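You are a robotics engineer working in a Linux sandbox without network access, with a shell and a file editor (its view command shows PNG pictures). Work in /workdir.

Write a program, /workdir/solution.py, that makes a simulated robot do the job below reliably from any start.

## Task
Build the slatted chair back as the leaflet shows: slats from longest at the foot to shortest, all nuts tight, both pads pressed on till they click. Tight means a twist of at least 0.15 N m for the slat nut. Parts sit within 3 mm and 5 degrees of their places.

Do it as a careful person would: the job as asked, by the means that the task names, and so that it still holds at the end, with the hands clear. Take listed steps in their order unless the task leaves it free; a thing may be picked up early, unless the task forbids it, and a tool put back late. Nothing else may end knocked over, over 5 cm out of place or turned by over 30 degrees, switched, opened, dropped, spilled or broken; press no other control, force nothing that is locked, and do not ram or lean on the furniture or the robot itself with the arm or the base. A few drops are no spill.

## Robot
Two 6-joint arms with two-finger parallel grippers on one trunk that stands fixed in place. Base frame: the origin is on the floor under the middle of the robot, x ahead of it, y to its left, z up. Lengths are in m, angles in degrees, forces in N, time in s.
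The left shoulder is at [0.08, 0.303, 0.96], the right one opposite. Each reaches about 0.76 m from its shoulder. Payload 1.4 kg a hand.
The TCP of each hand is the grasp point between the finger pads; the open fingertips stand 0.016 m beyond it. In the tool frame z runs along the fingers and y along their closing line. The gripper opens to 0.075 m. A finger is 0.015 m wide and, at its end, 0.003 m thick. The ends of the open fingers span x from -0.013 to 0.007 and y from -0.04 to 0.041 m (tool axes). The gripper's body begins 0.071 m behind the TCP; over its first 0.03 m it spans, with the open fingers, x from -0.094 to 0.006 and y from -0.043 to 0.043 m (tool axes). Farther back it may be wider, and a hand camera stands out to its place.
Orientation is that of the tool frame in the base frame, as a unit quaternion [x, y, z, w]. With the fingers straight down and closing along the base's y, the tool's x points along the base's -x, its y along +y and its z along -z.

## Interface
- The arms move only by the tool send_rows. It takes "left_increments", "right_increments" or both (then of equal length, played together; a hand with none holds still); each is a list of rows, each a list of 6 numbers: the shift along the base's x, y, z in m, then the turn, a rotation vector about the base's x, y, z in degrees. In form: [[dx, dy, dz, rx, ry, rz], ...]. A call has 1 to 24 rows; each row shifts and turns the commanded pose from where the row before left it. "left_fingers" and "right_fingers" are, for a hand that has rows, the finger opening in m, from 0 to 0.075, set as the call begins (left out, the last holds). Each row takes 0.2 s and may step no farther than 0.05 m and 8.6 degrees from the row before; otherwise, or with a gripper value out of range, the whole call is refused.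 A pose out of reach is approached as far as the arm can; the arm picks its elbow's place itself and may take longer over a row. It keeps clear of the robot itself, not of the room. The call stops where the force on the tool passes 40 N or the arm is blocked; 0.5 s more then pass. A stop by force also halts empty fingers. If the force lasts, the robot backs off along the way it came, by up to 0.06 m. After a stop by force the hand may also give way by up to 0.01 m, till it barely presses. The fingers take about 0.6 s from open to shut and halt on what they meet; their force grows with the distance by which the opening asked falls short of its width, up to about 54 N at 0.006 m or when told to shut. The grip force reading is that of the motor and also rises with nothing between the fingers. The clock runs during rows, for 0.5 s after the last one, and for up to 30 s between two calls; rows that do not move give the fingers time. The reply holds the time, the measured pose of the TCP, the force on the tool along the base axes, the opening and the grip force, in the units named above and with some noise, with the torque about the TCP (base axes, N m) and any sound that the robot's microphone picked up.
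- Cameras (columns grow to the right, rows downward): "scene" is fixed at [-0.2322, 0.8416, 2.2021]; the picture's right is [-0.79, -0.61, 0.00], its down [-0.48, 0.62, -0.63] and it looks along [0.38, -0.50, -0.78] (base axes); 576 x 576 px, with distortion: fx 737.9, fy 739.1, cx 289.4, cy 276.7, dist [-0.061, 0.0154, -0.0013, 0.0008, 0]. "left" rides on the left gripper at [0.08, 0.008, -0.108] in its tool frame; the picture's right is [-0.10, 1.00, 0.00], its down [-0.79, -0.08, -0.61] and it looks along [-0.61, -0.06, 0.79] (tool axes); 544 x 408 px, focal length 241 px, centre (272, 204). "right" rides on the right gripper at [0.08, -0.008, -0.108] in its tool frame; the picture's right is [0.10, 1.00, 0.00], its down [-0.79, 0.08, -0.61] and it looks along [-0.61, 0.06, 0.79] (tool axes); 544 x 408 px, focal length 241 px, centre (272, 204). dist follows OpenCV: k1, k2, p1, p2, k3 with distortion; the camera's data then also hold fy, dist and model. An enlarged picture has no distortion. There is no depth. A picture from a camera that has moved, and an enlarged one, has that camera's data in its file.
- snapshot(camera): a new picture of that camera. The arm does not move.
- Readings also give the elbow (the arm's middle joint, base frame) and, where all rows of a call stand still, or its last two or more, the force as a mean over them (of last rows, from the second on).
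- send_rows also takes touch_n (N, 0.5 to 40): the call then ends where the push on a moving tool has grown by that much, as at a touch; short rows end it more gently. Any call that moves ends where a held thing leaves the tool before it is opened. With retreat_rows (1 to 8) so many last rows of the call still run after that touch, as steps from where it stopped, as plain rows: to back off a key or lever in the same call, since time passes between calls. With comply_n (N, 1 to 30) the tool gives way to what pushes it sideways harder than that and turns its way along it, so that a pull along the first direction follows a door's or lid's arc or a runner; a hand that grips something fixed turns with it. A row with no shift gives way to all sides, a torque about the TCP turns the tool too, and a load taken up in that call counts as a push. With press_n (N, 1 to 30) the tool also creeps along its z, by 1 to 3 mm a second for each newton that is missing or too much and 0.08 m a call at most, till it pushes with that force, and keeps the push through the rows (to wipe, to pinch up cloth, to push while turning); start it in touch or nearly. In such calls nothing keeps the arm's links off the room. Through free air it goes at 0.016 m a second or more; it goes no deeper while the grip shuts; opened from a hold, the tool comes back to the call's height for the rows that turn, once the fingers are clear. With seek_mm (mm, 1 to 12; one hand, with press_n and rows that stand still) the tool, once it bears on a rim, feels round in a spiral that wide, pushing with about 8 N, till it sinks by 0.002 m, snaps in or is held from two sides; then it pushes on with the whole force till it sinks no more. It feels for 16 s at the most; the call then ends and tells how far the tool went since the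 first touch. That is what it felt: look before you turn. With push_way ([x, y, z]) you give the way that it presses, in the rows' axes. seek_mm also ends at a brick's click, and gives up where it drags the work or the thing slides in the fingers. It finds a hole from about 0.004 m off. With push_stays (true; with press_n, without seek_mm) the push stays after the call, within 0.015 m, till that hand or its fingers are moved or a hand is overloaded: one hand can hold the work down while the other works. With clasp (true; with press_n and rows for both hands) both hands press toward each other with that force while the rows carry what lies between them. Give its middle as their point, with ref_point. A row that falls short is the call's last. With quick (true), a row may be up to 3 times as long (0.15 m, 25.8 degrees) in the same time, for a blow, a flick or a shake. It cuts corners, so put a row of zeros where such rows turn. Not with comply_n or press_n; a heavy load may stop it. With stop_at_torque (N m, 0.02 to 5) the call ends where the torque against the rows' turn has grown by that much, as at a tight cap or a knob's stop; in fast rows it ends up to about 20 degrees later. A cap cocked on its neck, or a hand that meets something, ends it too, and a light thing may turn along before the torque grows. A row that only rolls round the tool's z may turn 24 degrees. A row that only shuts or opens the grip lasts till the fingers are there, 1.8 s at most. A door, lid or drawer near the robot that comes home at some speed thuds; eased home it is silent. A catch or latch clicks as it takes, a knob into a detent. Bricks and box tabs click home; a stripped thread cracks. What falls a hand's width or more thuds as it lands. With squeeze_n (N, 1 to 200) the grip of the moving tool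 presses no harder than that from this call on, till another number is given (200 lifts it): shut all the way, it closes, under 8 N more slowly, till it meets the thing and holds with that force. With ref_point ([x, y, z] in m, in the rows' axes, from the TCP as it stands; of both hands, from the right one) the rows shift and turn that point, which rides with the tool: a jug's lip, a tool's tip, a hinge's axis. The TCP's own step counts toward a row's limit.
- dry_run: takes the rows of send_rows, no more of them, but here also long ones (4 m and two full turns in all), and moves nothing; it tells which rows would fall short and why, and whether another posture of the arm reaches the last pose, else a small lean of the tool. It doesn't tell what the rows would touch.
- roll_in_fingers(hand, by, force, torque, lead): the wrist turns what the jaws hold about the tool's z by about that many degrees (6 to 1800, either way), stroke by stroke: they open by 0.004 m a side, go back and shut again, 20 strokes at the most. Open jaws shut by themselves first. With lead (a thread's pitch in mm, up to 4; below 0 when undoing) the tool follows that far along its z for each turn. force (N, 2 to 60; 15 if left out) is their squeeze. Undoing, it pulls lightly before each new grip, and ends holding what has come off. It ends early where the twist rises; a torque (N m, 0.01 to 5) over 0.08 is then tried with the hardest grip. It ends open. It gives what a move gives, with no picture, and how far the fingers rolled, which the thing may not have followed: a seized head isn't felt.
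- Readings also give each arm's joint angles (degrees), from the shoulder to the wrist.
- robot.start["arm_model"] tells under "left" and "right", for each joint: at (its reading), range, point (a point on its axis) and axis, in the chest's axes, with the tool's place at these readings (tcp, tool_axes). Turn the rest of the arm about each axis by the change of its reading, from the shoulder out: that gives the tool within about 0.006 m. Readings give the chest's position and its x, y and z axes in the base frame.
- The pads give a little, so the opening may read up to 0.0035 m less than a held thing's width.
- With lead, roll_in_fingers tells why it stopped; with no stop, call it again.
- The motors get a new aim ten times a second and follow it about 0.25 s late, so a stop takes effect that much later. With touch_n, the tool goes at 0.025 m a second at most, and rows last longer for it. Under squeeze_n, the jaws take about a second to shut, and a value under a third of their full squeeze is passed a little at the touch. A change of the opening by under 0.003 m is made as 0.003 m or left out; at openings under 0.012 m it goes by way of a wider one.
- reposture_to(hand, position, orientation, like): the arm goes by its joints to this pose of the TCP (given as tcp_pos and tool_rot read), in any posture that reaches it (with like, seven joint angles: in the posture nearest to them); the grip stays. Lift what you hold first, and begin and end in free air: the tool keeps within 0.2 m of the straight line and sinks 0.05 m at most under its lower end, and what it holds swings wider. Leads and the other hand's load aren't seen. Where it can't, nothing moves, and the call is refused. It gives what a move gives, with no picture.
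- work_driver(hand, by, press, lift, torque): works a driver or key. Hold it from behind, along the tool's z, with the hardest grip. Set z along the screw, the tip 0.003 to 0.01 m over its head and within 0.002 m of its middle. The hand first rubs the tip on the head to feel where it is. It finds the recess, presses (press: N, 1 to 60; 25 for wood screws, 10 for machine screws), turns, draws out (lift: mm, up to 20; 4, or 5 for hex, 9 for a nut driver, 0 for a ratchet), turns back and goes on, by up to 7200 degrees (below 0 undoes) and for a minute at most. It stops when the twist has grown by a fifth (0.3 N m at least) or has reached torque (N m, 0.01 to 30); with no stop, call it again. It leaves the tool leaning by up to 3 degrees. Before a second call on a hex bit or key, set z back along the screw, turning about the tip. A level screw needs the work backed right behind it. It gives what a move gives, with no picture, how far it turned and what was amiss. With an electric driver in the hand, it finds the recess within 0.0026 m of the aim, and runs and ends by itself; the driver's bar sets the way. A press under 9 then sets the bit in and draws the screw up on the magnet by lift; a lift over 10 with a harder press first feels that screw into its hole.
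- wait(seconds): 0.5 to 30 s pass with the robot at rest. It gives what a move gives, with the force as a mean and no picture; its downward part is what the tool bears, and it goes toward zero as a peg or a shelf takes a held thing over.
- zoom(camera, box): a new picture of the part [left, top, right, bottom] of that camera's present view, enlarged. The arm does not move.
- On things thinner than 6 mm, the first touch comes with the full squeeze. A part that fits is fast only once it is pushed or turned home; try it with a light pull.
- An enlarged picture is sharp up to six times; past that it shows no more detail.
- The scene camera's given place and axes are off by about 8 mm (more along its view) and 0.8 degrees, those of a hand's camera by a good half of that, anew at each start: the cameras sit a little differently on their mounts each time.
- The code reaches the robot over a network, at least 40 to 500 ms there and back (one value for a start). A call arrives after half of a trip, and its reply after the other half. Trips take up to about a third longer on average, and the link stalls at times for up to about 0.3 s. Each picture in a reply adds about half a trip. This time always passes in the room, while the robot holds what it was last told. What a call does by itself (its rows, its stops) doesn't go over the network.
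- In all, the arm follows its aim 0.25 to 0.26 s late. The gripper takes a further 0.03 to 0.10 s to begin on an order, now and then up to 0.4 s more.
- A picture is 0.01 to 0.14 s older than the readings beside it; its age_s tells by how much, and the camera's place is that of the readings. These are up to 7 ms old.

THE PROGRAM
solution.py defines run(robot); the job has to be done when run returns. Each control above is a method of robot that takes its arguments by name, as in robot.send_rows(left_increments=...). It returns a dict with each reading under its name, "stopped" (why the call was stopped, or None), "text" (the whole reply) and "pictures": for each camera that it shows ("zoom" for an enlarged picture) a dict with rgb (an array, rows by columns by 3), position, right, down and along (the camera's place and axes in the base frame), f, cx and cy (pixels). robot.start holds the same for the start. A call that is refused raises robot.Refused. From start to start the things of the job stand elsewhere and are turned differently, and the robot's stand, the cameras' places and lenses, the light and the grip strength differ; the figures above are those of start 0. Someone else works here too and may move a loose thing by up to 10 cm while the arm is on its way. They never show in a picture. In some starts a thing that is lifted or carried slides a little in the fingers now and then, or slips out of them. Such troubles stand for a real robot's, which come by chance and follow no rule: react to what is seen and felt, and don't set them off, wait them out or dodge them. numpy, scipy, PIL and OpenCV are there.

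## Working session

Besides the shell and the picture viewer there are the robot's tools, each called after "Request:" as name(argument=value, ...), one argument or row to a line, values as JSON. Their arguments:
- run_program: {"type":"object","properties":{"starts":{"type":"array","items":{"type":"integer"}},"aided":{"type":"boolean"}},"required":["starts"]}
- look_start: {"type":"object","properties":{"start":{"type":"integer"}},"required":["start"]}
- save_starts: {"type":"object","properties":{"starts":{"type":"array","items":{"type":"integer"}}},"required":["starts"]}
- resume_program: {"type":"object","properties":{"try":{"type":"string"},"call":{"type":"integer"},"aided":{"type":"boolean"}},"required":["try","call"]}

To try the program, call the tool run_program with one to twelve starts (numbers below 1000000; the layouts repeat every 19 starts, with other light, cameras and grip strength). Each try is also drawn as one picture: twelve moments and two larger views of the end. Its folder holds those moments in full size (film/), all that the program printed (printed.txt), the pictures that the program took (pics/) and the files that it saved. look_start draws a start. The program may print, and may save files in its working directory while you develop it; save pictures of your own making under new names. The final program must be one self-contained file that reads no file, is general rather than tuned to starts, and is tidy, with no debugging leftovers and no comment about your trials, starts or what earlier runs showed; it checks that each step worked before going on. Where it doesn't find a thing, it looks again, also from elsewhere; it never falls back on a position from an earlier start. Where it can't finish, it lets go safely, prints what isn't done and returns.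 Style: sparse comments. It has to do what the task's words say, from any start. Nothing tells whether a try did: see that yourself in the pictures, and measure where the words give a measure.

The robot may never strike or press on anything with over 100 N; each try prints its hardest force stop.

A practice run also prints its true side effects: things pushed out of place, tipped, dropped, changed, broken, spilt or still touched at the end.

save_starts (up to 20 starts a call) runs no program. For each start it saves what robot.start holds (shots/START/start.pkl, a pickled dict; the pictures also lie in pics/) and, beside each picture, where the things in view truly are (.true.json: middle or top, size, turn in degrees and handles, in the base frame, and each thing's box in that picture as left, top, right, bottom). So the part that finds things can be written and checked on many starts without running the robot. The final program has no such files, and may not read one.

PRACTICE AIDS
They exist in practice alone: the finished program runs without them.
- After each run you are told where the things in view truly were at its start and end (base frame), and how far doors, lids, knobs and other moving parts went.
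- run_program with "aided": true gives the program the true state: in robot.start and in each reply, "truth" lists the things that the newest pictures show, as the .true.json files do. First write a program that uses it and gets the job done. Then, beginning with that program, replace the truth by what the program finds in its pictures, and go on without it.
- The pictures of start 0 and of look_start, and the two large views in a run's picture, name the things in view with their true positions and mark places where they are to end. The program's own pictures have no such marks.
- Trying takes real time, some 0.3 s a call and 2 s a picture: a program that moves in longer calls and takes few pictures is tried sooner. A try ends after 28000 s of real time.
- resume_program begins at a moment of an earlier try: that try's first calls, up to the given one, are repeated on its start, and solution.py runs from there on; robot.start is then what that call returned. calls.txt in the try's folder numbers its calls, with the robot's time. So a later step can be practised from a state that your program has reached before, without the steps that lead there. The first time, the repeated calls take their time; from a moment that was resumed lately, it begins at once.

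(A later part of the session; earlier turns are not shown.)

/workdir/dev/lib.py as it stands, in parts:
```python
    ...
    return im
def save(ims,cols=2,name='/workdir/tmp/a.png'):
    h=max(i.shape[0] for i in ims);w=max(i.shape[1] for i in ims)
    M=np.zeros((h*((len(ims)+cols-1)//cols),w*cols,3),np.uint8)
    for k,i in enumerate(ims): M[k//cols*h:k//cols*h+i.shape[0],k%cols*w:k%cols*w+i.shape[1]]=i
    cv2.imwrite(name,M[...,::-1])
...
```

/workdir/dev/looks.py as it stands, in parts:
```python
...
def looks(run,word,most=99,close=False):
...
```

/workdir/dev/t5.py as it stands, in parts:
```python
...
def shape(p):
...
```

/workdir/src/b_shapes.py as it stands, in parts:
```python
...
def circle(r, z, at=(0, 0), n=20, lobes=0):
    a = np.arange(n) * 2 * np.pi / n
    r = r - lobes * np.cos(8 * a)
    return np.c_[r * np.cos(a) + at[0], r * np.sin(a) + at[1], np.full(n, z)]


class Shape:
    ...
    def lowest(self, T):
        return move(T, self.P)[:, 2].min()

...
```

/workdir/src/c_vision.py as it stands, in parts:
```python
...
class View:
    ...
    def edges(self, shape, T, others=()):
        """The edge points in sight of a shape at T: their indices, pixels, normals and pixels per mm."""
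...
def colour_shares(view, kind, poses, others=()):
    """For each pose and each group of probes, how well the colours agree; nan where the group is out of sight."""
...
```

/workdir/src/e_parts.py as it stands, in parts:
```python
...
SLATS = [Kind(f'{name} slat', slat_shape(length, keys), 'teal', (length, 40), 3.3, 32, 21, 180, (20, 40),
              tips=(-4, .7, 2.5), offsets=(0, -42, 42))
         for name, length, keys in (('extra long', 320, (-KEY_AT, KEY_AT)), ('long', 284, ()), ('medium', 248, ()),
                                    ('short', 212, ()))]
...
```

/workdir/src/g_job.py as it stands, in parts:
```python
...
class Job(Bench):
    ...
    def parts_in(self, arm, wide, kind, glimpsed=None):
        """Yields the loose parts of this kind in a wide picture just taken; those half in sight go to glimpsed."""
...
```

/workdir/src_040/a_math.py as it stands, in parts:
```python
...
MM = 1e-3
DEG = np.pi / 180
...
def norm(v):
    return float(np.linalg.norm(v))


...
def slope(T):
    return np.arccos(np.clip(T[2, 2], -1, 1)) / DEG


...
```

```bash
cd /workdir; sed -n 1,300p src/g_job.py
```

```text
STIFF, TIGHT = .13, .3


def cheapest(options):
    return min(options, key=lambda option: option[0], default=(np.inf, None, None))


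def righted(grip):
    """The attitude of the tool in which a part with this grip stands most nearly upright."""
    normal = grip[:3, 2]
    tilt = np.arctan2(-normal[0], -normal[2]) / DEG
    return down(0, np.clip(tilt, -15, 26), np.clip(np.arcsin(normal[1]) / DEG, -18, 18))


class Job(Bench):
    def __init__(self, robot):
        super().__init__(robot)
        self.steps, self.done = leaflet(), set()
        self.waiting, self.shunned, self.balked, self.failures = {}, [], [], 0
        self.random = np.random.default_rng(0)

    def seat(self, step):
        return self.spine @ self.fitted.get(step.base, np.eye(4)) @ step.seat

    def holding(self, arm, T, width, margin, but=None):
        """The effort of the tool pose T, unless the hand would touch the assembly there."""
        effort = arm.effort(T, margin)
        if effort < np.inf:
            points = move(shift(z=1.5) @ T, hand_points(width))
            if any(shape.touches(move(inv(U), points), .3) for shape, U in self.things(but)):
                return np.inf
        return effort

    def placing(self, arm, kind, grip, place, margin=2):
        """The easiest way to put a held part at place: its effort and the part's pose."""
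        options = []
        for yaw in range(0, 360, kind.period):
            T = place @ turn(z=yaw) @ inv(grip)
            effort = self.holding(arm, T, kind.width(grip) + 8, margin)
            if effort < np.inf:
                effort += arm.effort(shift(z=25) @ T, margin)
            options.append((effort, place @ turn(z=yaw)))
        return cheapest(options)

    def seating(self, arm, step, grip, margin=2):
        return self.placing(arm, step.kind, grip, self.seat(step), margin)

    def best_pick(self, kind, T, then, view=None, limit=np.inf):
        """The cheapest way to take a part at T, counting then(arm, grip) for what follows: cost, arm, tool pose, grip."""
        best = limit, None, None, None
        grips = [(cost + self.misgiving(tool), tool, grip) for cost, tool, grip in kind.grips(T, self.table)]
        for (cost, tool, grip), arm in itertools.product(sorted(grips, key=lambda entry: entry[0]), self.arms):
            opening = kind.width(grip) + 16
            if cost < best[0]:
                cost += self.holding(arm, tool, opening, 1)
            if cost < best[0] and view:
                cost += 8 * self.crowding(view, kind, T, tool, opening)
            if cost < best[0]:
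                best = cheapest([best, (cost + then(arm, grip), arm, tool, grip)])
        return best

    def misgiving(self, tool):
        """After failures, a cost that steers the hand to other grips."""
        alike = sum((T[:3, 1] @ tool[:3, 1]) ** 2 for T in self.balked if norm((T - tool)[:2, 3]) < .025)
        return 9 * alike + self.failures * self.random.random()

    def crowding(self, view, kind, T, tool, opening):
        """How much of the room that the fingertips need is not seen to be free."""
        P = move(tool, np.array([(x, side * (opening / 2 + y), 16) for side in (-1, 1) for x in (-8, 0, 8) for y in (-3, 1, 5)]) * MM)
        (table, seen), (board, _) = view.probe('table', P), view.probe('board', P)
        taken = 1 - np.maximum(table, board * (P[:, 2] > self.table + 10 * MM))
        seen &= ~view.hidden(P, [(kind.shape, T)])
        return np.where(seen, taken, .1).mean()

    def onward(self, step):
        """The places where the part can wait, each with the cost of taking it from there to its seat."""
        found = []
        for rest in () if self.waiting else step.rests:
            T, corners = self.spine @ rest, ring(*step.kind.size, min(step.kind.size) / 4, 5) * MM
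            if not any(shape.touches(move(inv(U) @ T, corners), 1) for shape, U in self.things()):
                cost, arm, *_ = self.best_pick(step.kind, T, lambda arm, grip: 2 * self.seating(arm, step, grip)[0], limit=9)
                found += [(cost, rest)] if arm else []
        return found

    def relaying(self, arm, step, grip, onward, margin=2):
        return cheapest((cost + effort, inv(self.spine) @ T) for cost, rest in onward
                        for effort, T in [self.placing(arm, step.kind, grip, self.spine @ rest, margin)])

    def plan(self, step, T, view):
        """The best hand and grip for a part at T, with a change of grip on the way if that is needed."""
        kind = step.kind
        best = self.best_pick(kind, T, lambda arm, grip: 2 * self.seating(arm, step, grip)[0], view)
        if best[0] > 9:
            onward = self.onward(step)
            best = cheapest([best, self.best_pick(kind, T, lambda arm, grip: 5 + self.relaying(arm, step, grip, onward)[0], view)])
        if best[0] > 18:
            best = cheapest([best, self.best_pick(kind, T, lambda arm, grip: 15 + slope(righted(grip) @ grip) / 4, view)])
        return best

    def parts_in(self, arm, wide, kind, glimpsed=None):
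        """Yields the loose parts of this kind in a wide picture just taken; those half in sight go to glimpsed."""
        kinds = [SPINE] + [step.kind for step in self.fitted]
        layers = [(shape, T, other.colour == kind.colour) for other, (shape, T) in zip(kinds, self.things())]
        taken = [T for _, T, alike in layers[1:] if alike] + self.shunned
        guesses, tumbled = patches(wide, kind, self.table, 10, wide.paint(layers)), []
        if kind in SLATS:
            guesses = [centred(wide, kind, T, pitch) for pitch in (0, 13, -13) for T in guesses]
        higher = [along_sight(wide, T, SLAT_TOP - kind.rest) for T in guesses]
        guesses += [T for T in higher if self.over_assembly(T[:3, 3])]
        if self.last_seen is not None:
            guesses.sort(key=lambda T: norm(T[:2, 3] - self.last_seen))
        for T in guesses:
            found = None
            if any(norm((T - U)[:2, 3]) < .02 for U in taken):
                continue
            if colour_match(wide, kind, T, self.things(), 0) > (.35 if kind is NUT else .5):
                views = [wide, arm.zoom(wide, (T @ shift(z=8))[:3, 3], min(70, kind.size[0] + 10))]
                found = recognise(views, kind, T, 12, self.things(), fresh=True)
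            if found and all(norm((found.T - U)[:2, 3]) > .012 for U in taken):
                taken.append(found.T)
                if slope(found.T) < 30:
                    yield found.T
                else:
                    tumbled.append(found.T)
            elif glimpsed is not None and not wide.shows(outline(T, *kind.size)) and colour_match(wide, kind, T) > .5:
                glimpsed.append(T)
        yield from tumbled

    def sightings(self, kind):
        """Yields loose parts of this kind with the picture that shows them, looking farther and farther afield."""
        if kind in self.waiting:
            yield self.spine @ self.waiting.pop(kind), None
        side, size = (1, (340, 240)) if kind in SLATS else (-1, (200, 260))
        start = self.origin + [0, .33 * side] if self.last_seen is None else self.last_seen
        spots = [self.origin + [x, y] for x in (-.07, .1) for y in np.arange(-.45, .5, .18)]
        areas = [outline(pose(p=[*spot, self.table]), *size) for spot in [start] + sorted(spots, key=lambda spot: norm(spot - start))]
        followed = []
        while areas:
            area, glimpsed = areas.pop(0), []
            arm = self.arms[int(area[:, 1].mean() < 0)]
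            wide = self.look_over(arm, area, (.17, .22, .27), fingers=0)
            for T in self.parts_in(arm, wide, kind, glimpsed) if wide else ():
                yield T, wide
            for T in glimpsed[1::-1]:
                if all(norm((T - U)[:2, 3]) > .05 for U in followed):
                    followed.append(T)
                    areas.insert(0, outline(T, *np.add(kind.size, 50)))

    def pick(self, step):
        kind = step.kind
        for T, view in self.sightings(kind):
            _, arm, tool, grip = self.plan(step, T, view)
            if arm:
                break
        else:
            self.shunned.clear()
            raise Trouble(f'no {kind.name} is to be seen within reach')
        if kind in SLATS and self.balked and (neighbour := self.neighbour(step, T)):
            return self.pick(neighbour)
        for _ in range(4):
            self.travel(arm, tool, fingers=kind.width(grip) + 16)
            looker, views = arm, arm.look((T @ shift(z=8))[:3, 3], min(55, kind.size[0] + 5))
            if self.over_assembly(T[:3, 3]):
                with contextlib.suppress(Trouble):
                    self.see_spine(arm, views[:1], (4,), [(kind.shape, T)])
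            found = recognise(views, kind, T, 8, self.things())
            parts = [found.T] if found else list(self.parts_in(arm, views[0], kind))
            if not parts:
                self.shunned.append(T)
                raise Trouble(f'the {kind.name} is not where it was')
            T = min(parts, key=lambda part: norm((part - T)[:2, 3]))
            _, arm, tool, grip = self.plan(step, T, views[0])
            if not arm:
                self.shunned.append(T)
                raise Trouble(f'there is no way to take the {kind.name}')
            if found and arm is looker and norm(gap(tool, arm.tool())[3:]) < 30 * DEG:
                break
        else:
            self.travel(arm, tool, fingers=kind.width(grip) + 16)
        self.last_seen = T[:2, 3]
        self.balked.append(tool)
        miss = self.grasp(arm, kind, tool, kind.width(grip))
        self.balked.pop()
        arm.held, self.last_seen = kind, None
        arm.grip = arm.first_grip = pose(p=miss * [1, 0, 1]) @ grip
        return arm

    def neighbour(self, step, T):
        """The step of a later slat that lies against the slat at T, if there is one."""
        arm = self.arms[int(T[1, 3] < 0)]
        wide = self.look_over(arm, outline(T, 300, 140), (.17, .22, .27), fingers=0)
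        for other in self.steps[self.steps.index(step) + 1:] if wide else ():
            if other.kind in SLATS and other.kind not in self.waiting:
                for U in self.parts_in(arm, wide, other.kind):
                    if np.abs(move(inv(U), (T @ shift(z=3))[:3, 3])[:2] / [.15, .05]).max() < 1:
                        return other
        return None

    def grasp(self, arm, kind, tool, width):
        """Shut the fingers with the tool at this pose; returns by how much it missed it, in its own axes."""
        above = shift(z=22) @ tool
        self.go(arm, above if arm.joints(above) is not None else self.raised(arm, tool), fingers=width + 16)
        self.go(arm, tool, speed=8, free=False)
        arm.settle(tool, 1.5)
        miss = (inv(arm.tool()) @ tool)[:3, 3]
        if miss[2] > (3.5 if kind in SLATS else 5.5) * MM:
            raise Trouble(f'the fingers do not get down beside the {kind.name}')
        arm.rest(2, fingers=0, squeeze_n=kind.squeeze)
        if not -5 < arm.width - width < 3:
            arm.rest(2, fingers=width + 16)
            raise Trouble(f'the fingers did not close on the {kind.name}')
        return miss

    def release(self, arm):
        arm.held = None
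        arm.rest(2, fingers=arm.width + 10)
        self.rise(arm, still=5)

    def pull_spine(self):
        """Draw the spine towards the robot, so that both hands reach its posts."""
        far = self.spine[0, 3] / MM - 322
        if far < 15:
            return
        view = self.look_over(self.right, outline(shift(-far / 2 - 30) @ self.spine, 380, far + 60))
        rim = move(self.spine, np.c_[np.r_[-170, -140, POSTS, 160], np.r_[-50, -50, [-28] * 5], np.zeros(7)] * MM)
        for far in np.arange(far, 0, -10):
            table, seen = view.probe('table', move(shift(-far - 12), rim))
            if seen.sum() > 3 and table[seen].mean() > .7:
                break
        options = []
        for x in POSTS[:3] + 40:
            T = self.spine @ shift(x)
            options.append(self.best_pick(SPINE, T, lambda arm, grip: abs(x) / 30 + arm.effort(shift(-far - 8) @ T @ inv(grip), 1)))
        _, arm, tool, _ = cheapest(options)
        if not arm:
            raise Trouble('the spine is out of reach')
        hold = inv(self.spine) @ tool
        self.travel(arm, self.spine @ hold, fingers=75)
        self.see_spine(arm, [arm.snapshot()])
        self.grasp(arm, SPINE, self.spine @ hold, SPINE.size[1])
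        hold = inv(self.spine) @ arm.tool()
        self.go(arm, shift(-far - 8, 0, 2) @ self.spine @ hold, speed=10, free=False)
        self.spine = arm.tool() @ inv(hold)
        self.go(arm, arm.tool(), free=False)
        self.release(arm)
        self.see_spine(arm, [arm.snapshot()], (10, 30))

    def sight(self, arm, step):
        """Look at the held part and at what it is to go onto."""
        views = arm.look((arm.tool() @ arm.grip @ shift(z=3))[:3, 3], 45 if step.kind is PAD else 32)
        self.see_grip(arm, views)
        self.see_spine(arm, views)
        if step.base:
            others = self.things(step.base) + [(arm.held.shape, arm.tool() @ arm.grip)]
            found = fit(views, step.base.kind.shape, self.spine @ self.fitted[step.base], spread(self.spine, 1.5, np.array([1, 1, 2])), others)
            if found.score > .5:
                self.fitted[step.base] = inv(self.spine) @ found.T

    def lower(self, arm, T):
        """Set the held part down with the tool at T and let go; returns where it stands."""
        self.go(arm, shift(z=12) @ T)
        self.go(arm, shift(z=-1.5) @ T, speed=5, free=False)
        place = arm.tool() @ arm.grip
        self.release(arm)
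        return place

    def relay(self, arm, step, rest):
        """Put the part down on the assembly, from where a hand can take it better."""
        self.travel(arm, self.spine @ rest @ inv(arm.grip))
        self.sight(arm, step)
        self.waiting[step.kind] = inv(self.spine) @ self.lower(arm, self.spine @ rest @ inv(arm.grip))

    def put_down(self, arm):
        """Set the held part on a free spot of the table or of a board, as nearly upright as the hand can."""
        R, (length, width) = righted(arm.grip), arm.held.size
        drop = min(arm.held.shape.lowest(R @ arm.grip), move(R, hand_points(arm.width))[:, 2].min())
        room = np.mgrid[-length / 2 - 25:length / 2 + 26:5, -width / 2 - 30:width / 2 + 31:5, 0:1].reshape(3, -1).T * MM
        spots = sorted(itertools.product(np.arange(.28, .5, .02), np.arange(0, .62, .02) * arm.side, range(-90, 91, 30)),
                       key=lambda spot: abs(norm(spot[:2] - arm.chain.point[0, :2]) - .33) + abs(spot[2]) / 3000)
        for middle in (.32, .5, .14):
            view = self.look_over(arm, outline(pose(p=[.35, middle * arm.side, self.table]), 200, 260), (.17, .22))
            for (ground, height), (x, y, yaw) in itertools.product((('table', 0), ('bare board', 9)), spots) if view else ():
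                place = pose(p=[x, y, self.table]) @ shift(z=height) @ turn(z=yaw)
                T = pose(p=-drop * UP) @ place @ R
                if (np.prod(view.probe(ground, move(place, room)), 0).min() > .4 and not self.over_assembly(move(place, room))
                        and self.holding(arm, T, arm.width + 30, 3) + arm.effort(shift(z=25) @ T, 3) < 2):
                    self.travel(arm, T)
                    self.last_seen = self.lower(arm, T)[:2, 3]
                    return
        raise Trouble(f'there is nowhere to put the {arm.held.name} down')

    def fetch(self, step):
        """Returns the hand that holds the part in such a way that it can seat it."""
        for _ in range(5):
            arm = next((arm for arm in self.arms if arm.held), None) or self.pick(step)
            self.rise(arm, still=4)
            self.see_grip(arm, arm.look((arm.tool() @ arm.grip)[:3, 3], 45 if step.kind is PAD else 32))
            if arm.held is step.kind and self.seating(arm, step, arm.grip, .5 + min(self.failures, 2))[0] < np.inf:
                return arm
            owner = step if arm.held is step.kind else next(other for other in self.steps if other.kind is arm.held)
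```

```bash
cd /workdir; sed -n 301,545p src/g_job.py; cat dev/t_slats.py dev/looks.py
```

```text
            cost, rest, *_ = self.relaying(arm, owner, arm.grip, self.onward(owner), 0)
            if cost < np.inf:
                self.relay(arm, owner, rest)
            else:
                self.put_down(arm)
        raise Trouble(f'no hand can bring the {step.kind.name} to its seat')

    def insert(self, arm, step):
        """Bring the held part over its post and lower it until it has gone on."""
        spin = inv(self.seat(step)) @ self.seating(arm, step, arm.grip, .5)[1]

        def place(above):
            return shift(z=step.travel + above) @ self.seat(step) @ spin

        def tool(above):
            return place(above) @ inv(arm.grip)

        def height():
            return (arm.tool() @ arm.grip - place(0))[2, 3] / MM
        self.travel(arm, tool(0))
        self.sight(arm, step)
        self.go(arm, tool(23), speed=16)
        hover, deeper = 4, 0
        for tries in range(10):
            self.go(arm, tool(hover + 8), speed=8)
            self.go(arm, tool(hover), speed=4, still=4, free=False)
            self.sight(arm, step)
            if -3.3 < height() < deeper + 1.5 and hover < 8:
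                hover += 2.5
                continue
            if height() > -3.3:
                ray = (arm.tool() @ arm.grip - arm.camera())[:3, 3]
                aside = shift(*self.random.uniform(-.6, .6, 2) * (tries > 3))
                felt = inv(arm.tool()) @ pose(p=-ray / ray[2] * deeper * MM) @ arm.tool() @ arm.grip
                arm.land(aside @ place(-.8), felt)
                arm.sink(place(-4), felt, 2.2, 2.5)
            self.go(arm, tool(-9), speed=3, free=False)
            self.sight(arm, step)
            deeper += .7 * (height() + (1.6 if step.kind is BUFFER else .2) - deeper)
            if not -3.3 < height() < 7:
                break
        if height() > -3.3:
            raise Trouble(f'the {step.kind.name} does not go on')
        if not step.proud:
            self.go(arm, tool(-step.travel - 3), speed=4, free=False)

    def sits(self, step, proud):
        """Look, if need be from several sides, whether the part sits at its seat or up to proud mm above it."""
        for look in range(3):
            arm = self.look_from(self.seat(step), look)
            views = arm.look((self.seat(step) @ shift(z=6))[:3, 3], 45 if step.kind is PAD else 32)
            self.see_spine(arm, views, loose=[(step.kind.shape, self.seat(step) @ shift(z=proud))], but=step)
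            found = recognise(views, step.kind, self.seat(step) @ shift(z=proud), 3 + 3 * look, self.things(step))
            for place in [self.seat(step) @ shift(z=z) for z in range(proud, -1, -2)] if found else []:
                off, ray = (found.T - place)[:3, 3], unit((place - views[0].T)[:3, 3])
                if (abs(off @ ray) < 10 * MM and norm(np.cross(off, ray)) < (2.3 + proud / 6) * MM
                        and slope(inv(place) @ found.T) < 4.5 + 1.5 * proud):
                    self.fitted[step] = inv(self.spine) @ pose(p=-(off @ ray) * ray) @ found.T
                    self.waiting.pop(step.kind, None)
                    return True
            if found:
                self.waiting[step.kind] = inv(self.spine) @ found.T
        return False

    def look_from(self, place, side):
        """Bring an open hand to where it sees the place aslant, from one of three sides; returns its arm."""
        options = []
        for arm, yaw, tilt in itertools.product(self.arms, range(-90, 91, 15), (0, 10, 20)):
            T = pose(p=[*place[:2, 3], self.table + .1]) @ down(yaw, tilt) @ shift(50 - 2.5 * tilt)
            far = 15 * norm((arm.tool() - T)[:2, 3])
            options.append((arm.effort(T, 2) + abs(yaw - (0, 60, -60)[side]) / 15 + tilt / 10 + far, arm, T))
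        _, arm, T = cheapest(options)
        self.travel(arm, T, fingers=75)
        return arm

    def at_nut(self, step, yaw, lift=0):
        return pose(p=self.seat(step)[:3, 3]) @ shift(z=6 + lift) @ down(yaw) @ shift(z=-16)

    def stroke(self, step):
        """The hand that turns the nut farthest in one go, and the yaws that it passes."""
        options = []
        for arm in self.arms:
            def reached(yaw):
                return all(arm.joints(self.at_nut(step, yaw, lift), margin=3) is not None for lift in (0, 12))
            x, y = self.seat(step)[:2, 3] - arm.chain.point[0, :2]
            for fine, yaws in itertools.groupby(np.arctan2(y, x) / DEG + np.arange(120, -121, -8), reached):
                yaws = np.array(list(yaws))
                if fine and len(yaws) > 8:
                    options.append((15 * norm((arm.tool() - self.seat(step))[:2, 3]) - len(yaws), arm, yaws[:-1]))
        if not options:
            raise Trouble('no hand can turn the nut')
        return cheapest(options)[1:]

    def twist(self, arm, step, sweep, care):
        """Turn the gripped nut in strides, short ones for the first care degrees and wherever it gets stiff.

        Returns how far it went, up to sweep degrees, and the care that is left.
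        """
        axis, start, angle, q = pose(p=self.seat(step)[:3, 3]), arm.tool(), 0, arm.q
        while angle < sweep:
            stride = min(4 if care > 0 else 12 if angle < 30 else 20, sweep - angle)
            angle, care = angle + stride, care - stride
            if (q := arm.joints(axis @ shift(z=-1 - angle / 250) @ turn(z=-angle) @ inv(axis) @ start, q)) is None:
                break
            way = np.clip((q - arm.q) / (.2 * DEG), -1, 1)
            way[1] = 1  # the shoulder always bears down, so that a nut not yet on its thread is not lifted
            if not arm.send([q + arm.bias + arm.lag * way], quick=True) or arm.width < 21:
                raise Trouble('the fingers came off the nut')
            care = 50 if arm.torque > STIFF else care
            if arm.torque > TIGHT:
                break
        return angle, care

    def tighten(self, step):
        """Screw the nut down stroke by stroke, until it stalls and then does so again in a fresh grip."""
        (arm, yaws), care, stalled = self.stroke(step), 50 * bool(self.failures), False
        self.travel(arm, self.at_nut(step, yaws[0]), fingers=38)
        for _ in range(36):
            with contextlib.suppress(Trouble):
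                self.see_spine(arm, [arm.snapshot()])
            if (arm.tool() - self.at_nut(step, 0))[2, 3] > 28 * MM:
                self.go(arm, self.at_nut(step, yaws[0], 22), speed=10)
            self.go(arm, self.at_nut(step, yaws[0]), speed=6, free=False)
            arm.settle(self.at_nut(step, yaws[0]), 1)
            arm.rest(1, fingers=0, squeeze_n=32)
            if not 21 < arm.width < 28:
                raise Trouble('the fingers did not close on the nut')
            angle, care = self.twist(arm, step, yaws[0] - yaws[-1], care)
            if stalled and arm.torque > TIGHT and angle < 60:
                self.release(arm)
                if self.sits(step, 0):
                    return
                raise Trouble('the nut sticks above its seat')
            stalled = arm.torque > TIGHT
            back = [self.at_nut(step, yaws[0] - short, 11) for short in (min(25, angle / 2), 0)]
            self.go(arm, shift(z=11) @ arm.tool(), *back, fingers=38, wait=2, speed=110, still=4, quick=True, free=False)
        raise Trouble('the nut does not get tight')

    def pointing(self, arm, spot):
        """The tool pose that sets the shut fingertips on a spot of the assembly."""
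        options = []
        for yaw, tilt in itertools.product(range(-40, 41, 10), (0, 5, 10)):
            T = pose(p=(self.spine @ spot)[:3, 3]) @ down(yaw, tilt) @ shift(z=-16)
            options.append((abs(yaw) / 45 + (tilt / 10) ** 2 + arm.effort(T, 2) + arm.effort(shift(z=-45) @ T, 0), T))
        cost, T = cheapest(options)
        if cost == np.inf:
            raise Trouble(f'the {arm.name} hand does not reach')
        return T

    def touch(self, arm, spot):
        self.see_spine(arm, [arm.snapshot()])
        self.go(arm, shift(z=13) @ self.pointing(arm, spot))
        self.go(arm, shift(z=-3) @ self.pointing(arm, spot), speed=5, free=False)

    def click(self, step):
        """Press the pad home with the left hand while the right one keeps the spine from tipping."""
        pad = self.fitted[step] @ shift(z=29)
        bar = shift(POSTS[2] + 40, -12 * np.sign(pad[1, 3]), BAR_TOP)
        self.travel(self.right, self.pointing(self.right, bar), fingers=0)
        self.touch(self.right, bar)
        self.right.press(18)
        self.go(self.left, shift(z=28) @ self.pointing(self.left, pad), fingers=0, still=5)
        self.touch(self.left, pad)
        self.left.press(34, until_click=True)
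        self.go(self.left, shift(z=22) @ self.pointing(self.left, pad), still=0)
        self.rise(self.right)
        if not self.link.clicks:
            raise Trouble('the pad does not click')

    def mount(self, step):
        if step not in self.fitted:
            if step.under and not any(arm.held is step.kind for arm in self.arms):
                self.mount(step.under)
            arm = self.fetch(step)
            self.link.clicks = 0
            self.insert(arm, step)
            self.fitted[step] = inv(self.spine) @ self.seat(step)
            self.release(arm)
        if not self.sits(step, step.proud):
            del self.fitted[step]
            self.done.discard(step)
            self.last_seen = self.seat(step)[:2, 3]
            raise Trouble(f'the {step.kind.name} does not sit on its seat')
        if step.kind is NUT:
            self.tighten(step)
        if step.kind is PAD and not self.link.clicks:
            self.click(step)
        self.done.add(step)

    def recover(self):
        """Get both hands clear and, if the spine was lost from sight, find it again."""
        for arm in self.arms:
            self.rise(arm) if arm.held else self.release(arm)
        if self.lost:
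            arm = min(self.arms, key=lambda arm: (bool(arm.held), -arm.side * self.spine[1, 3]))
            for height in (.17, .25):
                with contextlib.suppress(Trouble):
                    view = self.look_over(arm, outline(self.spine, 400, 200), (height,)) or arm.snapshot()
                    return self.see_spine(arm, [view], (10, 30, 110))
            self.spine, self.lost = self.search_spine(arm)[1].T, False

    def attempt(self, action, *arguments):
        self.balked.clear()
        for self.failures in range(7):
            try:
                if self.failures:
                    self.recover()
                return action(*arguments)
            except Trouble as trouble:
                print(f'Trying again: {trouble}.')
        raise Trouble('it went wrong too often')

    def build(self):
        self.attempt(self.calibrate)
        self.attempt(self.pull_spine)
        for step in self.steps:
            self.attempt(self.mount, step)

    def leave(self):
        """Put down whatever is still held, and draw both hands back."""
        for arm in self.arms:
            with contextlib.suppress(Trouble):
                if arm.held:
                    self.put_down(arm)
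            with contextlib.suppress(Trouble):
                if arm.held:
                    arm.go(pose(p=UP * (self.table - arm.tool()[2, 3])) @ arm.tool(), speed=5, free=False, touch_n=8)
                self.release(arm)
                self.park(arm)


def run(robot):
    job = Job(robot)
    try:
        job.build()
    except Trouble as trouble:
        print(f'Giving up: {trouble}.')
    finally:
        job.leave()
        missing = [step.name for step in job.steps if step not in job.done]
        print(f'Not done: {", ".join(missing)}.' if missing else 'The chair back is built.')
"""t_slats.py run... : every kind of slat searched in the logged slat searches, against the truth"""
from looks import *
most=int(os.environ.get('MOST',3)); word=os.environ.get('WORD','slat')
for run in sys.argv[1:]:
    for n,job,arm,wide,step,now,off in looks(run,word,most):
        if 'slat' not in step: continue
        out=[]; t0=time.time()
        true={t['name']:t for t in now}
        for kind in SLATS:
            if any(s.kind is kind for s in job.fitted): continue
            found=list(job.parts_in(arm,wide,kind)); t=true.get(kind.name)
            for T in found:
                d=(np.array(t['centre'][:2])-off-T[:2,3])/MM if t else None
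                out.append(f"{kind.name[:5]}:{'WRONG ' if d is None or norm(d)>32 else ''}{slope(T):.0f}/{t and t['tilt']}")
            if not found and t: out.append(kind.name[:5]+':-')
        print(run,n,step[:5],' '.join(out),'%.0fs'%(time.time()-t0),flush=True)
"""looks(run, word): yields (call, job, arm, wide, truth) for each search picture taken during steps whose name holds word; zooms are replayed or faked"""
from state import *
exec(open('/workdir/dev/drv.py').read().split('def _checkpoint')[0])
def looks(run,word,most=99,close=False):
    src,sts=source(run); r=Replay(run); step=None; calls=[]
    for l in open(rundir(run)+'/trace.txt'):
        w=l.split()
        if '=====' in l: step=l.split('=====')[1].strip(); n0=int(w[0])
        elif len(w)>2 and w[2]=='look' and step and word in step: calls.append((int(w[0]),n0,step,w[3]))
    for n,n0,step,hand in calls[:most]:
        st=[s for s in sts if s['n']<=n0 and s['name']==step][-1]
        i=max(i for i in range(st['n']+1) if 'left_joint angles' in r.L[i][2]); r.start={**r.L[i][2],**st['model']}; job=Job(r)
        for k,v in st['job'].items(): setattr(job,k,_back(v,job))
        for a,d in zip(job.arms,st['arms']):
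            for k,v in d.items(): setattr(a,k,_back(v,job))
        for i in range(st['n']+1,n+1):
            if 'left_joint angles' in r.L[i][2]:
                for a in job.arms: a.read(r.L[i][2])
        if r.L[n][0]!='snapshot': continue
        arm=job.arms[hand=='right']; pic=r.reply(n)['pictures'][hand]; wide=View(pic,arm)
        zooms=[]
        for i in range(n+1,len(r.L)):
            if r.L[i][0]!='zoom': break
            zooms.append(i)
        def picture(call,box,arm=arm,pic=pic,zooms=zooms):
            box=np.array(box,float)
            for i in zooms:
                b=np.array(r.L[i][1]['box']);
                if np.abs(b-box).max()<.22*(b[3]-b[1]): return View(r.reply(i)['pictures']['zoom'],arm)
            s=544/(box[2]-box[0]); rgb=cv2.warpAffine(np.ascontiguousarray(pic['rgb']),np.array([[s,0,(.5-box[0])*s-.5],[0,s,(.5-box[1])*s-.5]]),(544,408),flags=cv2.INTER_CUBIC)
            return View(dict(rgb=rgb,f=pic['f']*s,cx=(pic['cx']-box[0])*s,cy=(pic['cy']-box[1])*s),arm)
        arm.picture=picture
        truth={}
        for i in range(n+1):
            for t in r.L[i][2].get('truth',[]):
                truth[t['name'] if 'slat' in t['name'] and 'nut' not in t['name'] or 'spine' in t['name'] else t.get('id',t['name'])]=t
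        now=r.L[n][2].get('truth',[]); off=np.array(truth['backrest spine']['centre'][:2])-job.spine[:2,3]
        yield n,job,arm,wide,step,now,off
def track(run,a,b,hand):
    src,sts=source(run); r=Replay(run); st=[s for s in sts if s['n']<=a][-1]
    i=max(i for i in range(st['n']+1) if 'left_joint angles' in r.L[i][2]); r.start={**r.L[i][2],**st['model']}; job=Job(r)
    for k,v in st['job'].items(): setattr(job,k,_back(v,job))
    for x,d in zip(job.arms,st['arms']):
        for k,v in d.items(): setattr(x,k,_back(v,job))
    arm=job.arms[hand=='right']
    for i in range(st['n']+1,b+1):
        name,k,rep=r.L[i]
        if 'left_joint angles' in rep:
            for x in job.arms: x.read(rep)
            rows=k.get(hand+'_increments')
            if rows is not None:
                T=arm.chain.forward(arm.aim)
                for row in rows: T=nudge(T,np.array(row)*np.repeat([1,DEG],3))
                arm.aim=arm.chain.solve(T,arm.aim)
        if i>=a: yield i,name,k,job,arm
```

```bash
cd /workdir/dev; cat > t_slats.py <<'EOF'
"""t_slats.py run... : every kind of slat searched in the logged slat searches, against the truth"""
from looks import *
import state, sys
G=Job.parts_in.__globals__
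_rec=G['recognise']; LOG=[]
def rec(*a,**k):
    f=_rec(*a,**k)
    if f: LOG.append((f,a[0]))
    return f
G['recognise']=rec
most=int(os.environ.get('MOST',3)); word=os.environ.get('WORD','slat')
for run in sys.argv[1:]:
    for n,job,arm,wide,step,now,off in looks(run,word,most):
        if 'slat' not in step: continue
        out=[]; t0=time.time()
        true={t['name']:t for t in now}
        for kind in SLATS:
            if any(s.kind is kind for s in job.fitted): continue
            LOG.clear()
            found=list(job.parts_in(arm,wide,kind)); t=true.get(kind.name)
            for T in found:
                d=(np.array(t['centre'][:2])-off-T[:2,3])/MM if t else None
                f,views=next(x for x in LOG if x[0].T is T)
                pitch=np.arcsin(T[2,0])/DEG; roll=np.arcsin(T[2,1])/DEG
                out.append(f"{kind.name[:5]}:{'WRONG ' if d is None or norm(d)>32 else ''}p{abs(pitch):.0f}r{abs(roll):.0f}/{t and t['tilt']} s{f.score*100:.0f} z{(T[2,3]-job.table)/MM:.0f} lo{(kind.shape.lowest(T)-job.table)/MM:.0f} |")
            if not found and t: out.append(kind.name[:5]+':- |')
        print(run,n,step[:5],' '.join(out),'%.0fs'%(time.time()-t0),flush=True)
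EOF
(MOST=8 WORD='extra long' python3 t_slats.py 40_42 40_49 > ../tmp/s1.txt 2>&1 &); MOST=10 python3 t_slats.py 40_51 40_47 > ../tmp/s2.txt 2>&1; sleep 5; cut -c1-260 ../tmp/s1.txt ../tmp/s2.txt | head -50
```

```text
40_42 255 extra extra:p1r0/0 s71 z23 lo22 | long :- | mediu:p3r10/0 s70 z12 lo6 | short:p1r7/0 s75 z22 lo19 | 19s
40_42 269 extra extra:- | long :p2r23/0 s73 z-25 lo-34 | long :p4r6/0 s64 z16 lo11 | mediu:WRONG p8r20/0 s69 z-12 lo-26 | mediu:p0r0/0 s64 z23 lo23 | short:p2r11/0 s67 z8 lo3 | 17s
40_42 272 extra extra:p14r2/13 s61 z25 lo8 | long :- | mediu:- | short:p1r1/0 s74 z23 lo22 | 11s
40_42 274 extra extra:- | long :- | mediu:- | short:p1r13/0 s72 z16 lo11 | 14s
40_42 276 extra extra:- | long :- | mediu:- | short:- | 7s
40_42 278 extra extra:p14r1/13 s61 z26 lo8 | long :- | mediu:- | short:- | 9s
40_42 280 extra extra:- | long :p1r0/0 s74 z25 lo25 | mediu:WRONG p5r23/0 s69 z-23 lo-34 | mediu:p1r1/0 s70 z23 lo22 | short:p0r1/0 s63 z22 lo21 | 13s
40_42 283 extra extra:- | long :- | mediu:- | short:- | 5s
40_49 239 extra extra:p0r1/0 s70 z22 lo22 | long :p0r1/0 s71 z21 lo20 | mediu:p1r0/0 s73 z24 lo24 | short:- | 14s
40_49 255 extra extra:p14r2/13 s61 z27 lo10 | long :WRONG p14r1/0 s66 z20 lo2 | long :p2r7/0 s64 z5 lo2 | mediu:p1r1/0 s69 z22 lo22 | short:p1r0/0 s73 z24 lo24 | 17s
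40_49 257 extra extra:- | long :- | mediu:- | short:- | 5s
40_49 259 extra extra:- | long :WRONG p6r15/0 s67 z-6 lo-17 | long :p5r4/0 s61 z-5 lo-10 | mediu:WRONG p9r11/0 s62 z10 lo-3 | mediu:p0r1/0 s63 z19 lo19 | short:p0r1/0 s67 z19 lo19 | 16s
40_49 261 extra extra:- | long :- | mediu:WRONG p10r2/0 s65 z22 lo12 | short:p1r0/0 s75 z24 lo23 | 11s
40_51 245 extra extra:- | long :WRONG p6r4/0 s68 z20 lo14 | long :p0r0/0 s69 z24 lo24 | mediu:p1r1/0 s72 z25 lo24 | short:- | 15s
40_51 249 extra extra:- | long :p0r0/0 s79 z24 lo23 | mediu:- | short:- | 9s
40_51 253 extra extra:p0r1/0 s74 z23 lo23 | long :- | mediu:- | short:p0r0/0 s84 z23 lo23 | 8s
40_51 267 extra extra:- | long :WRONG p13r5/0 s62 z21 lo5 | mediu:p0r0/0 s63 z23 lo23 | short:p1r1/0 s73 z24 lo24 | 14s
40_51 270 extra extra:p12r2/11 s70 z28 lo14 | long :- | mediu:- | short:p1r0/0 s81 z24 lo24 | 9s
40_51 272 extra extra:p12r2/11 s63 z28 lo13 | long :- | mediu:WRONG p10r0/0 s63 z24 lo14 | mediu:p0r5/0 s66 z18 lo16 | short:p1r0/0 s76 z24 lo24 | 13s
40_51 274 extra extra:p12r1/11 s66 z25 lo12 | long :p0r1/0 s72 z22 lo22 | mediu:p0r0/0 s71 z24 lo23 | short:- | 14s
40_51 276 extra extra:- | long :p0r0/0 s69 z22 lo22 | mediu:p0r0/0 s69 z23 lo23 | short:- | 12s
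40_51 279 extra extra:p12r1/11 s73 z28 lo14 | long :- | mediu:- | short:p0r0/0 s76 z23 lo22 | 12s
40_51 313 long  long :WRONG p5r5/0 s66 z21 lo15 | long :p0r0/0 s63 z22 lo22 | mediu:p0r1/0 s75 z24 lo24 | short:- | 10s
40_47 288 extra extra:p0r0/0 s69 z23 lo23 | long :p0r0/0 s62 z18 lo18 | long :WRONG p5r19/0 s70 z-19 lo-29 | mediu:p0r0/0 s65 z20 lo19 | short:p4r9/0 s70 z7 lo1 | 15s
40_47 321 long  long :p0r0/0 s71 z20 lo20 | long :WRONG p5r17/0 s68 z-20 lo-30 | mediu:p0r0/0 s65 z19 lo19 | short:p4r14/0 s71 z8 lo0 | 11s
40_47 353 mediu mediu:p0r0/0 s72 z20 lo20 | short:p4r13/0 s70 z7 lo-1 | 6s
40_47 370 mediu mediu:p14r3/13 s72 z27 lo9 | short:- | 6s
40_47 407 short short:p0r0/0 s75 z21 lo21 | 1s
40_47 446 extra  0s
40_47 824 long   0s
40_47 1091 mediu  0s
40_47 1348 short  0s
```

```bash
cd /workdir/dev; sed -n 1,60p rp.py | cut -c1-200; cat > t_show.py <<'EOF'
"""t_show.py run:call:kindindex ... : overlay of found slats"""
from looks import *
G=Job.parts_in.__globals__
tiles=[]
for spec in sys.argv[1:]:
    run,call,k=spec.split(':')
    for n,job,arm,wide,step,now,off in looks(run,'slat',40):
        if n!=int(call): continue
        kind=SLATS[int(k)]
        img=cv2.resize(np.clip(wide.rgb,0,255).astype(np.uint8),None,fx=2,fy=2,interpolation=cv2.INTER_CUBIC)
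        for T,c in zip(job.parts_in(arm,wide,kind),[(255,0,0),(255,255,0),(255,0,255),(0,0,255)]):
            i,uv,_,_=wide.edges(kind.shape,T)
            for u,v in uv: cv2.circle(img,(int(2*u+1),int(2*v+1)),1,c,-1)
            print(spec,c,slope(T),colour_shares(wide,kind,[T]).round(2))
        tiles.append(img[:600]); break
out=np.vstack(tiles); cv2.imwrite('/workdir/tmp/a.png',out[...,::-1])
EOF
python3 t_show.py 40_49:255:1 40_51:245:1 40_51:267:1
```

```text
"""rp.py run calls(1-3,7) [scale cols]: replays a run with its own program and draws the last fits on the pictures of those calls"""
import sys,runpy
exec(open('/workdir/dev/lib.py').read())
run_=sys.argv[1]; want=[k for part in sys.argv[2].split(',') for k in range(int(part.split('-')[0]),int(part.split('-')[-1])+1)]; last=max(want); scale=float(sys.argv[3]) if len(sys.argv)>3 else 1; co
r=Replay(run_,last+1); G={}; src=open(rundir(run_)+'/solution.py').read(); os.chdir('/workdir/tmp'); open('trace.txt','w')
exec(compile(src,'program.py','exec'),G)
views=[]; pic=G['Arm'].picture
def picture(a,*x,**k):
    v=pic(a,*x,**k); v.n=r.n; v.fits={}
    if r.n in want: views.append(v)
    return v
G['Arm'].picture=picture
f0=G['fit']
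def fit_(vs,shape,T,prior,others=(),*a):
    f=f0(vs,shape,T,prior,others,*a)
    for v in vs:
        if f.score>v.fits.get(id(shape),(0,))[0]: v.fits[id(shape)]=(f.score,shape,f.T,others)
    return f
G['fit']=fit_
try: G['run'](r)
except End as e: print(e)
ims=[]
for v in views:
    im=cv2.resize(v.rgb.astype(np.uint8),None,fx=scale,fy=scale,interpolation=cv2.INTER_AREA if scale<1 else cv2.INTER_CUBIC)
    im=(255*(im/255)**.75).astype(np.uint8)
    for k,(s,sh,T,o) in enumerate(v.fits.values()):
        for p in ((v.edges(sh,T,o)[1]+.5)*scale-.5).round().astype(int): im[p[1],p[0]:p[0]+2]=[(255,0,0),(255,255,0),(0,255,0)][k%3]
    cv2.putText(im,f'{v.n} '+' '.join('%.2f'%f[0] for f in v.fits.values()),(4,14),0,.5,(255,0,255),1); ims.append(im)
if ims: save(ims,cols)
40_49:255:1 (255, 0, 0) 14.510307277328394 [[1.   1.   1.   1.15 1.15]]
40_49:255:1 (255, 255, 0) 7.074884471208079 [[1.   1.   1.   0.73 1.11]]
40_51:245:1 (255, 0, 0) 6.941911908607574 [[1.   1.   1.   1.15 1.15]]
40_51:245:1 (255, 255, 0) 0.16224083631421518 [[1.   1.   1.   1.15 1.15]]
40_51:267:1 (255, 0, 0) 13.719845874768005 [[1.   1.   1.   1.15 0.99]]
```

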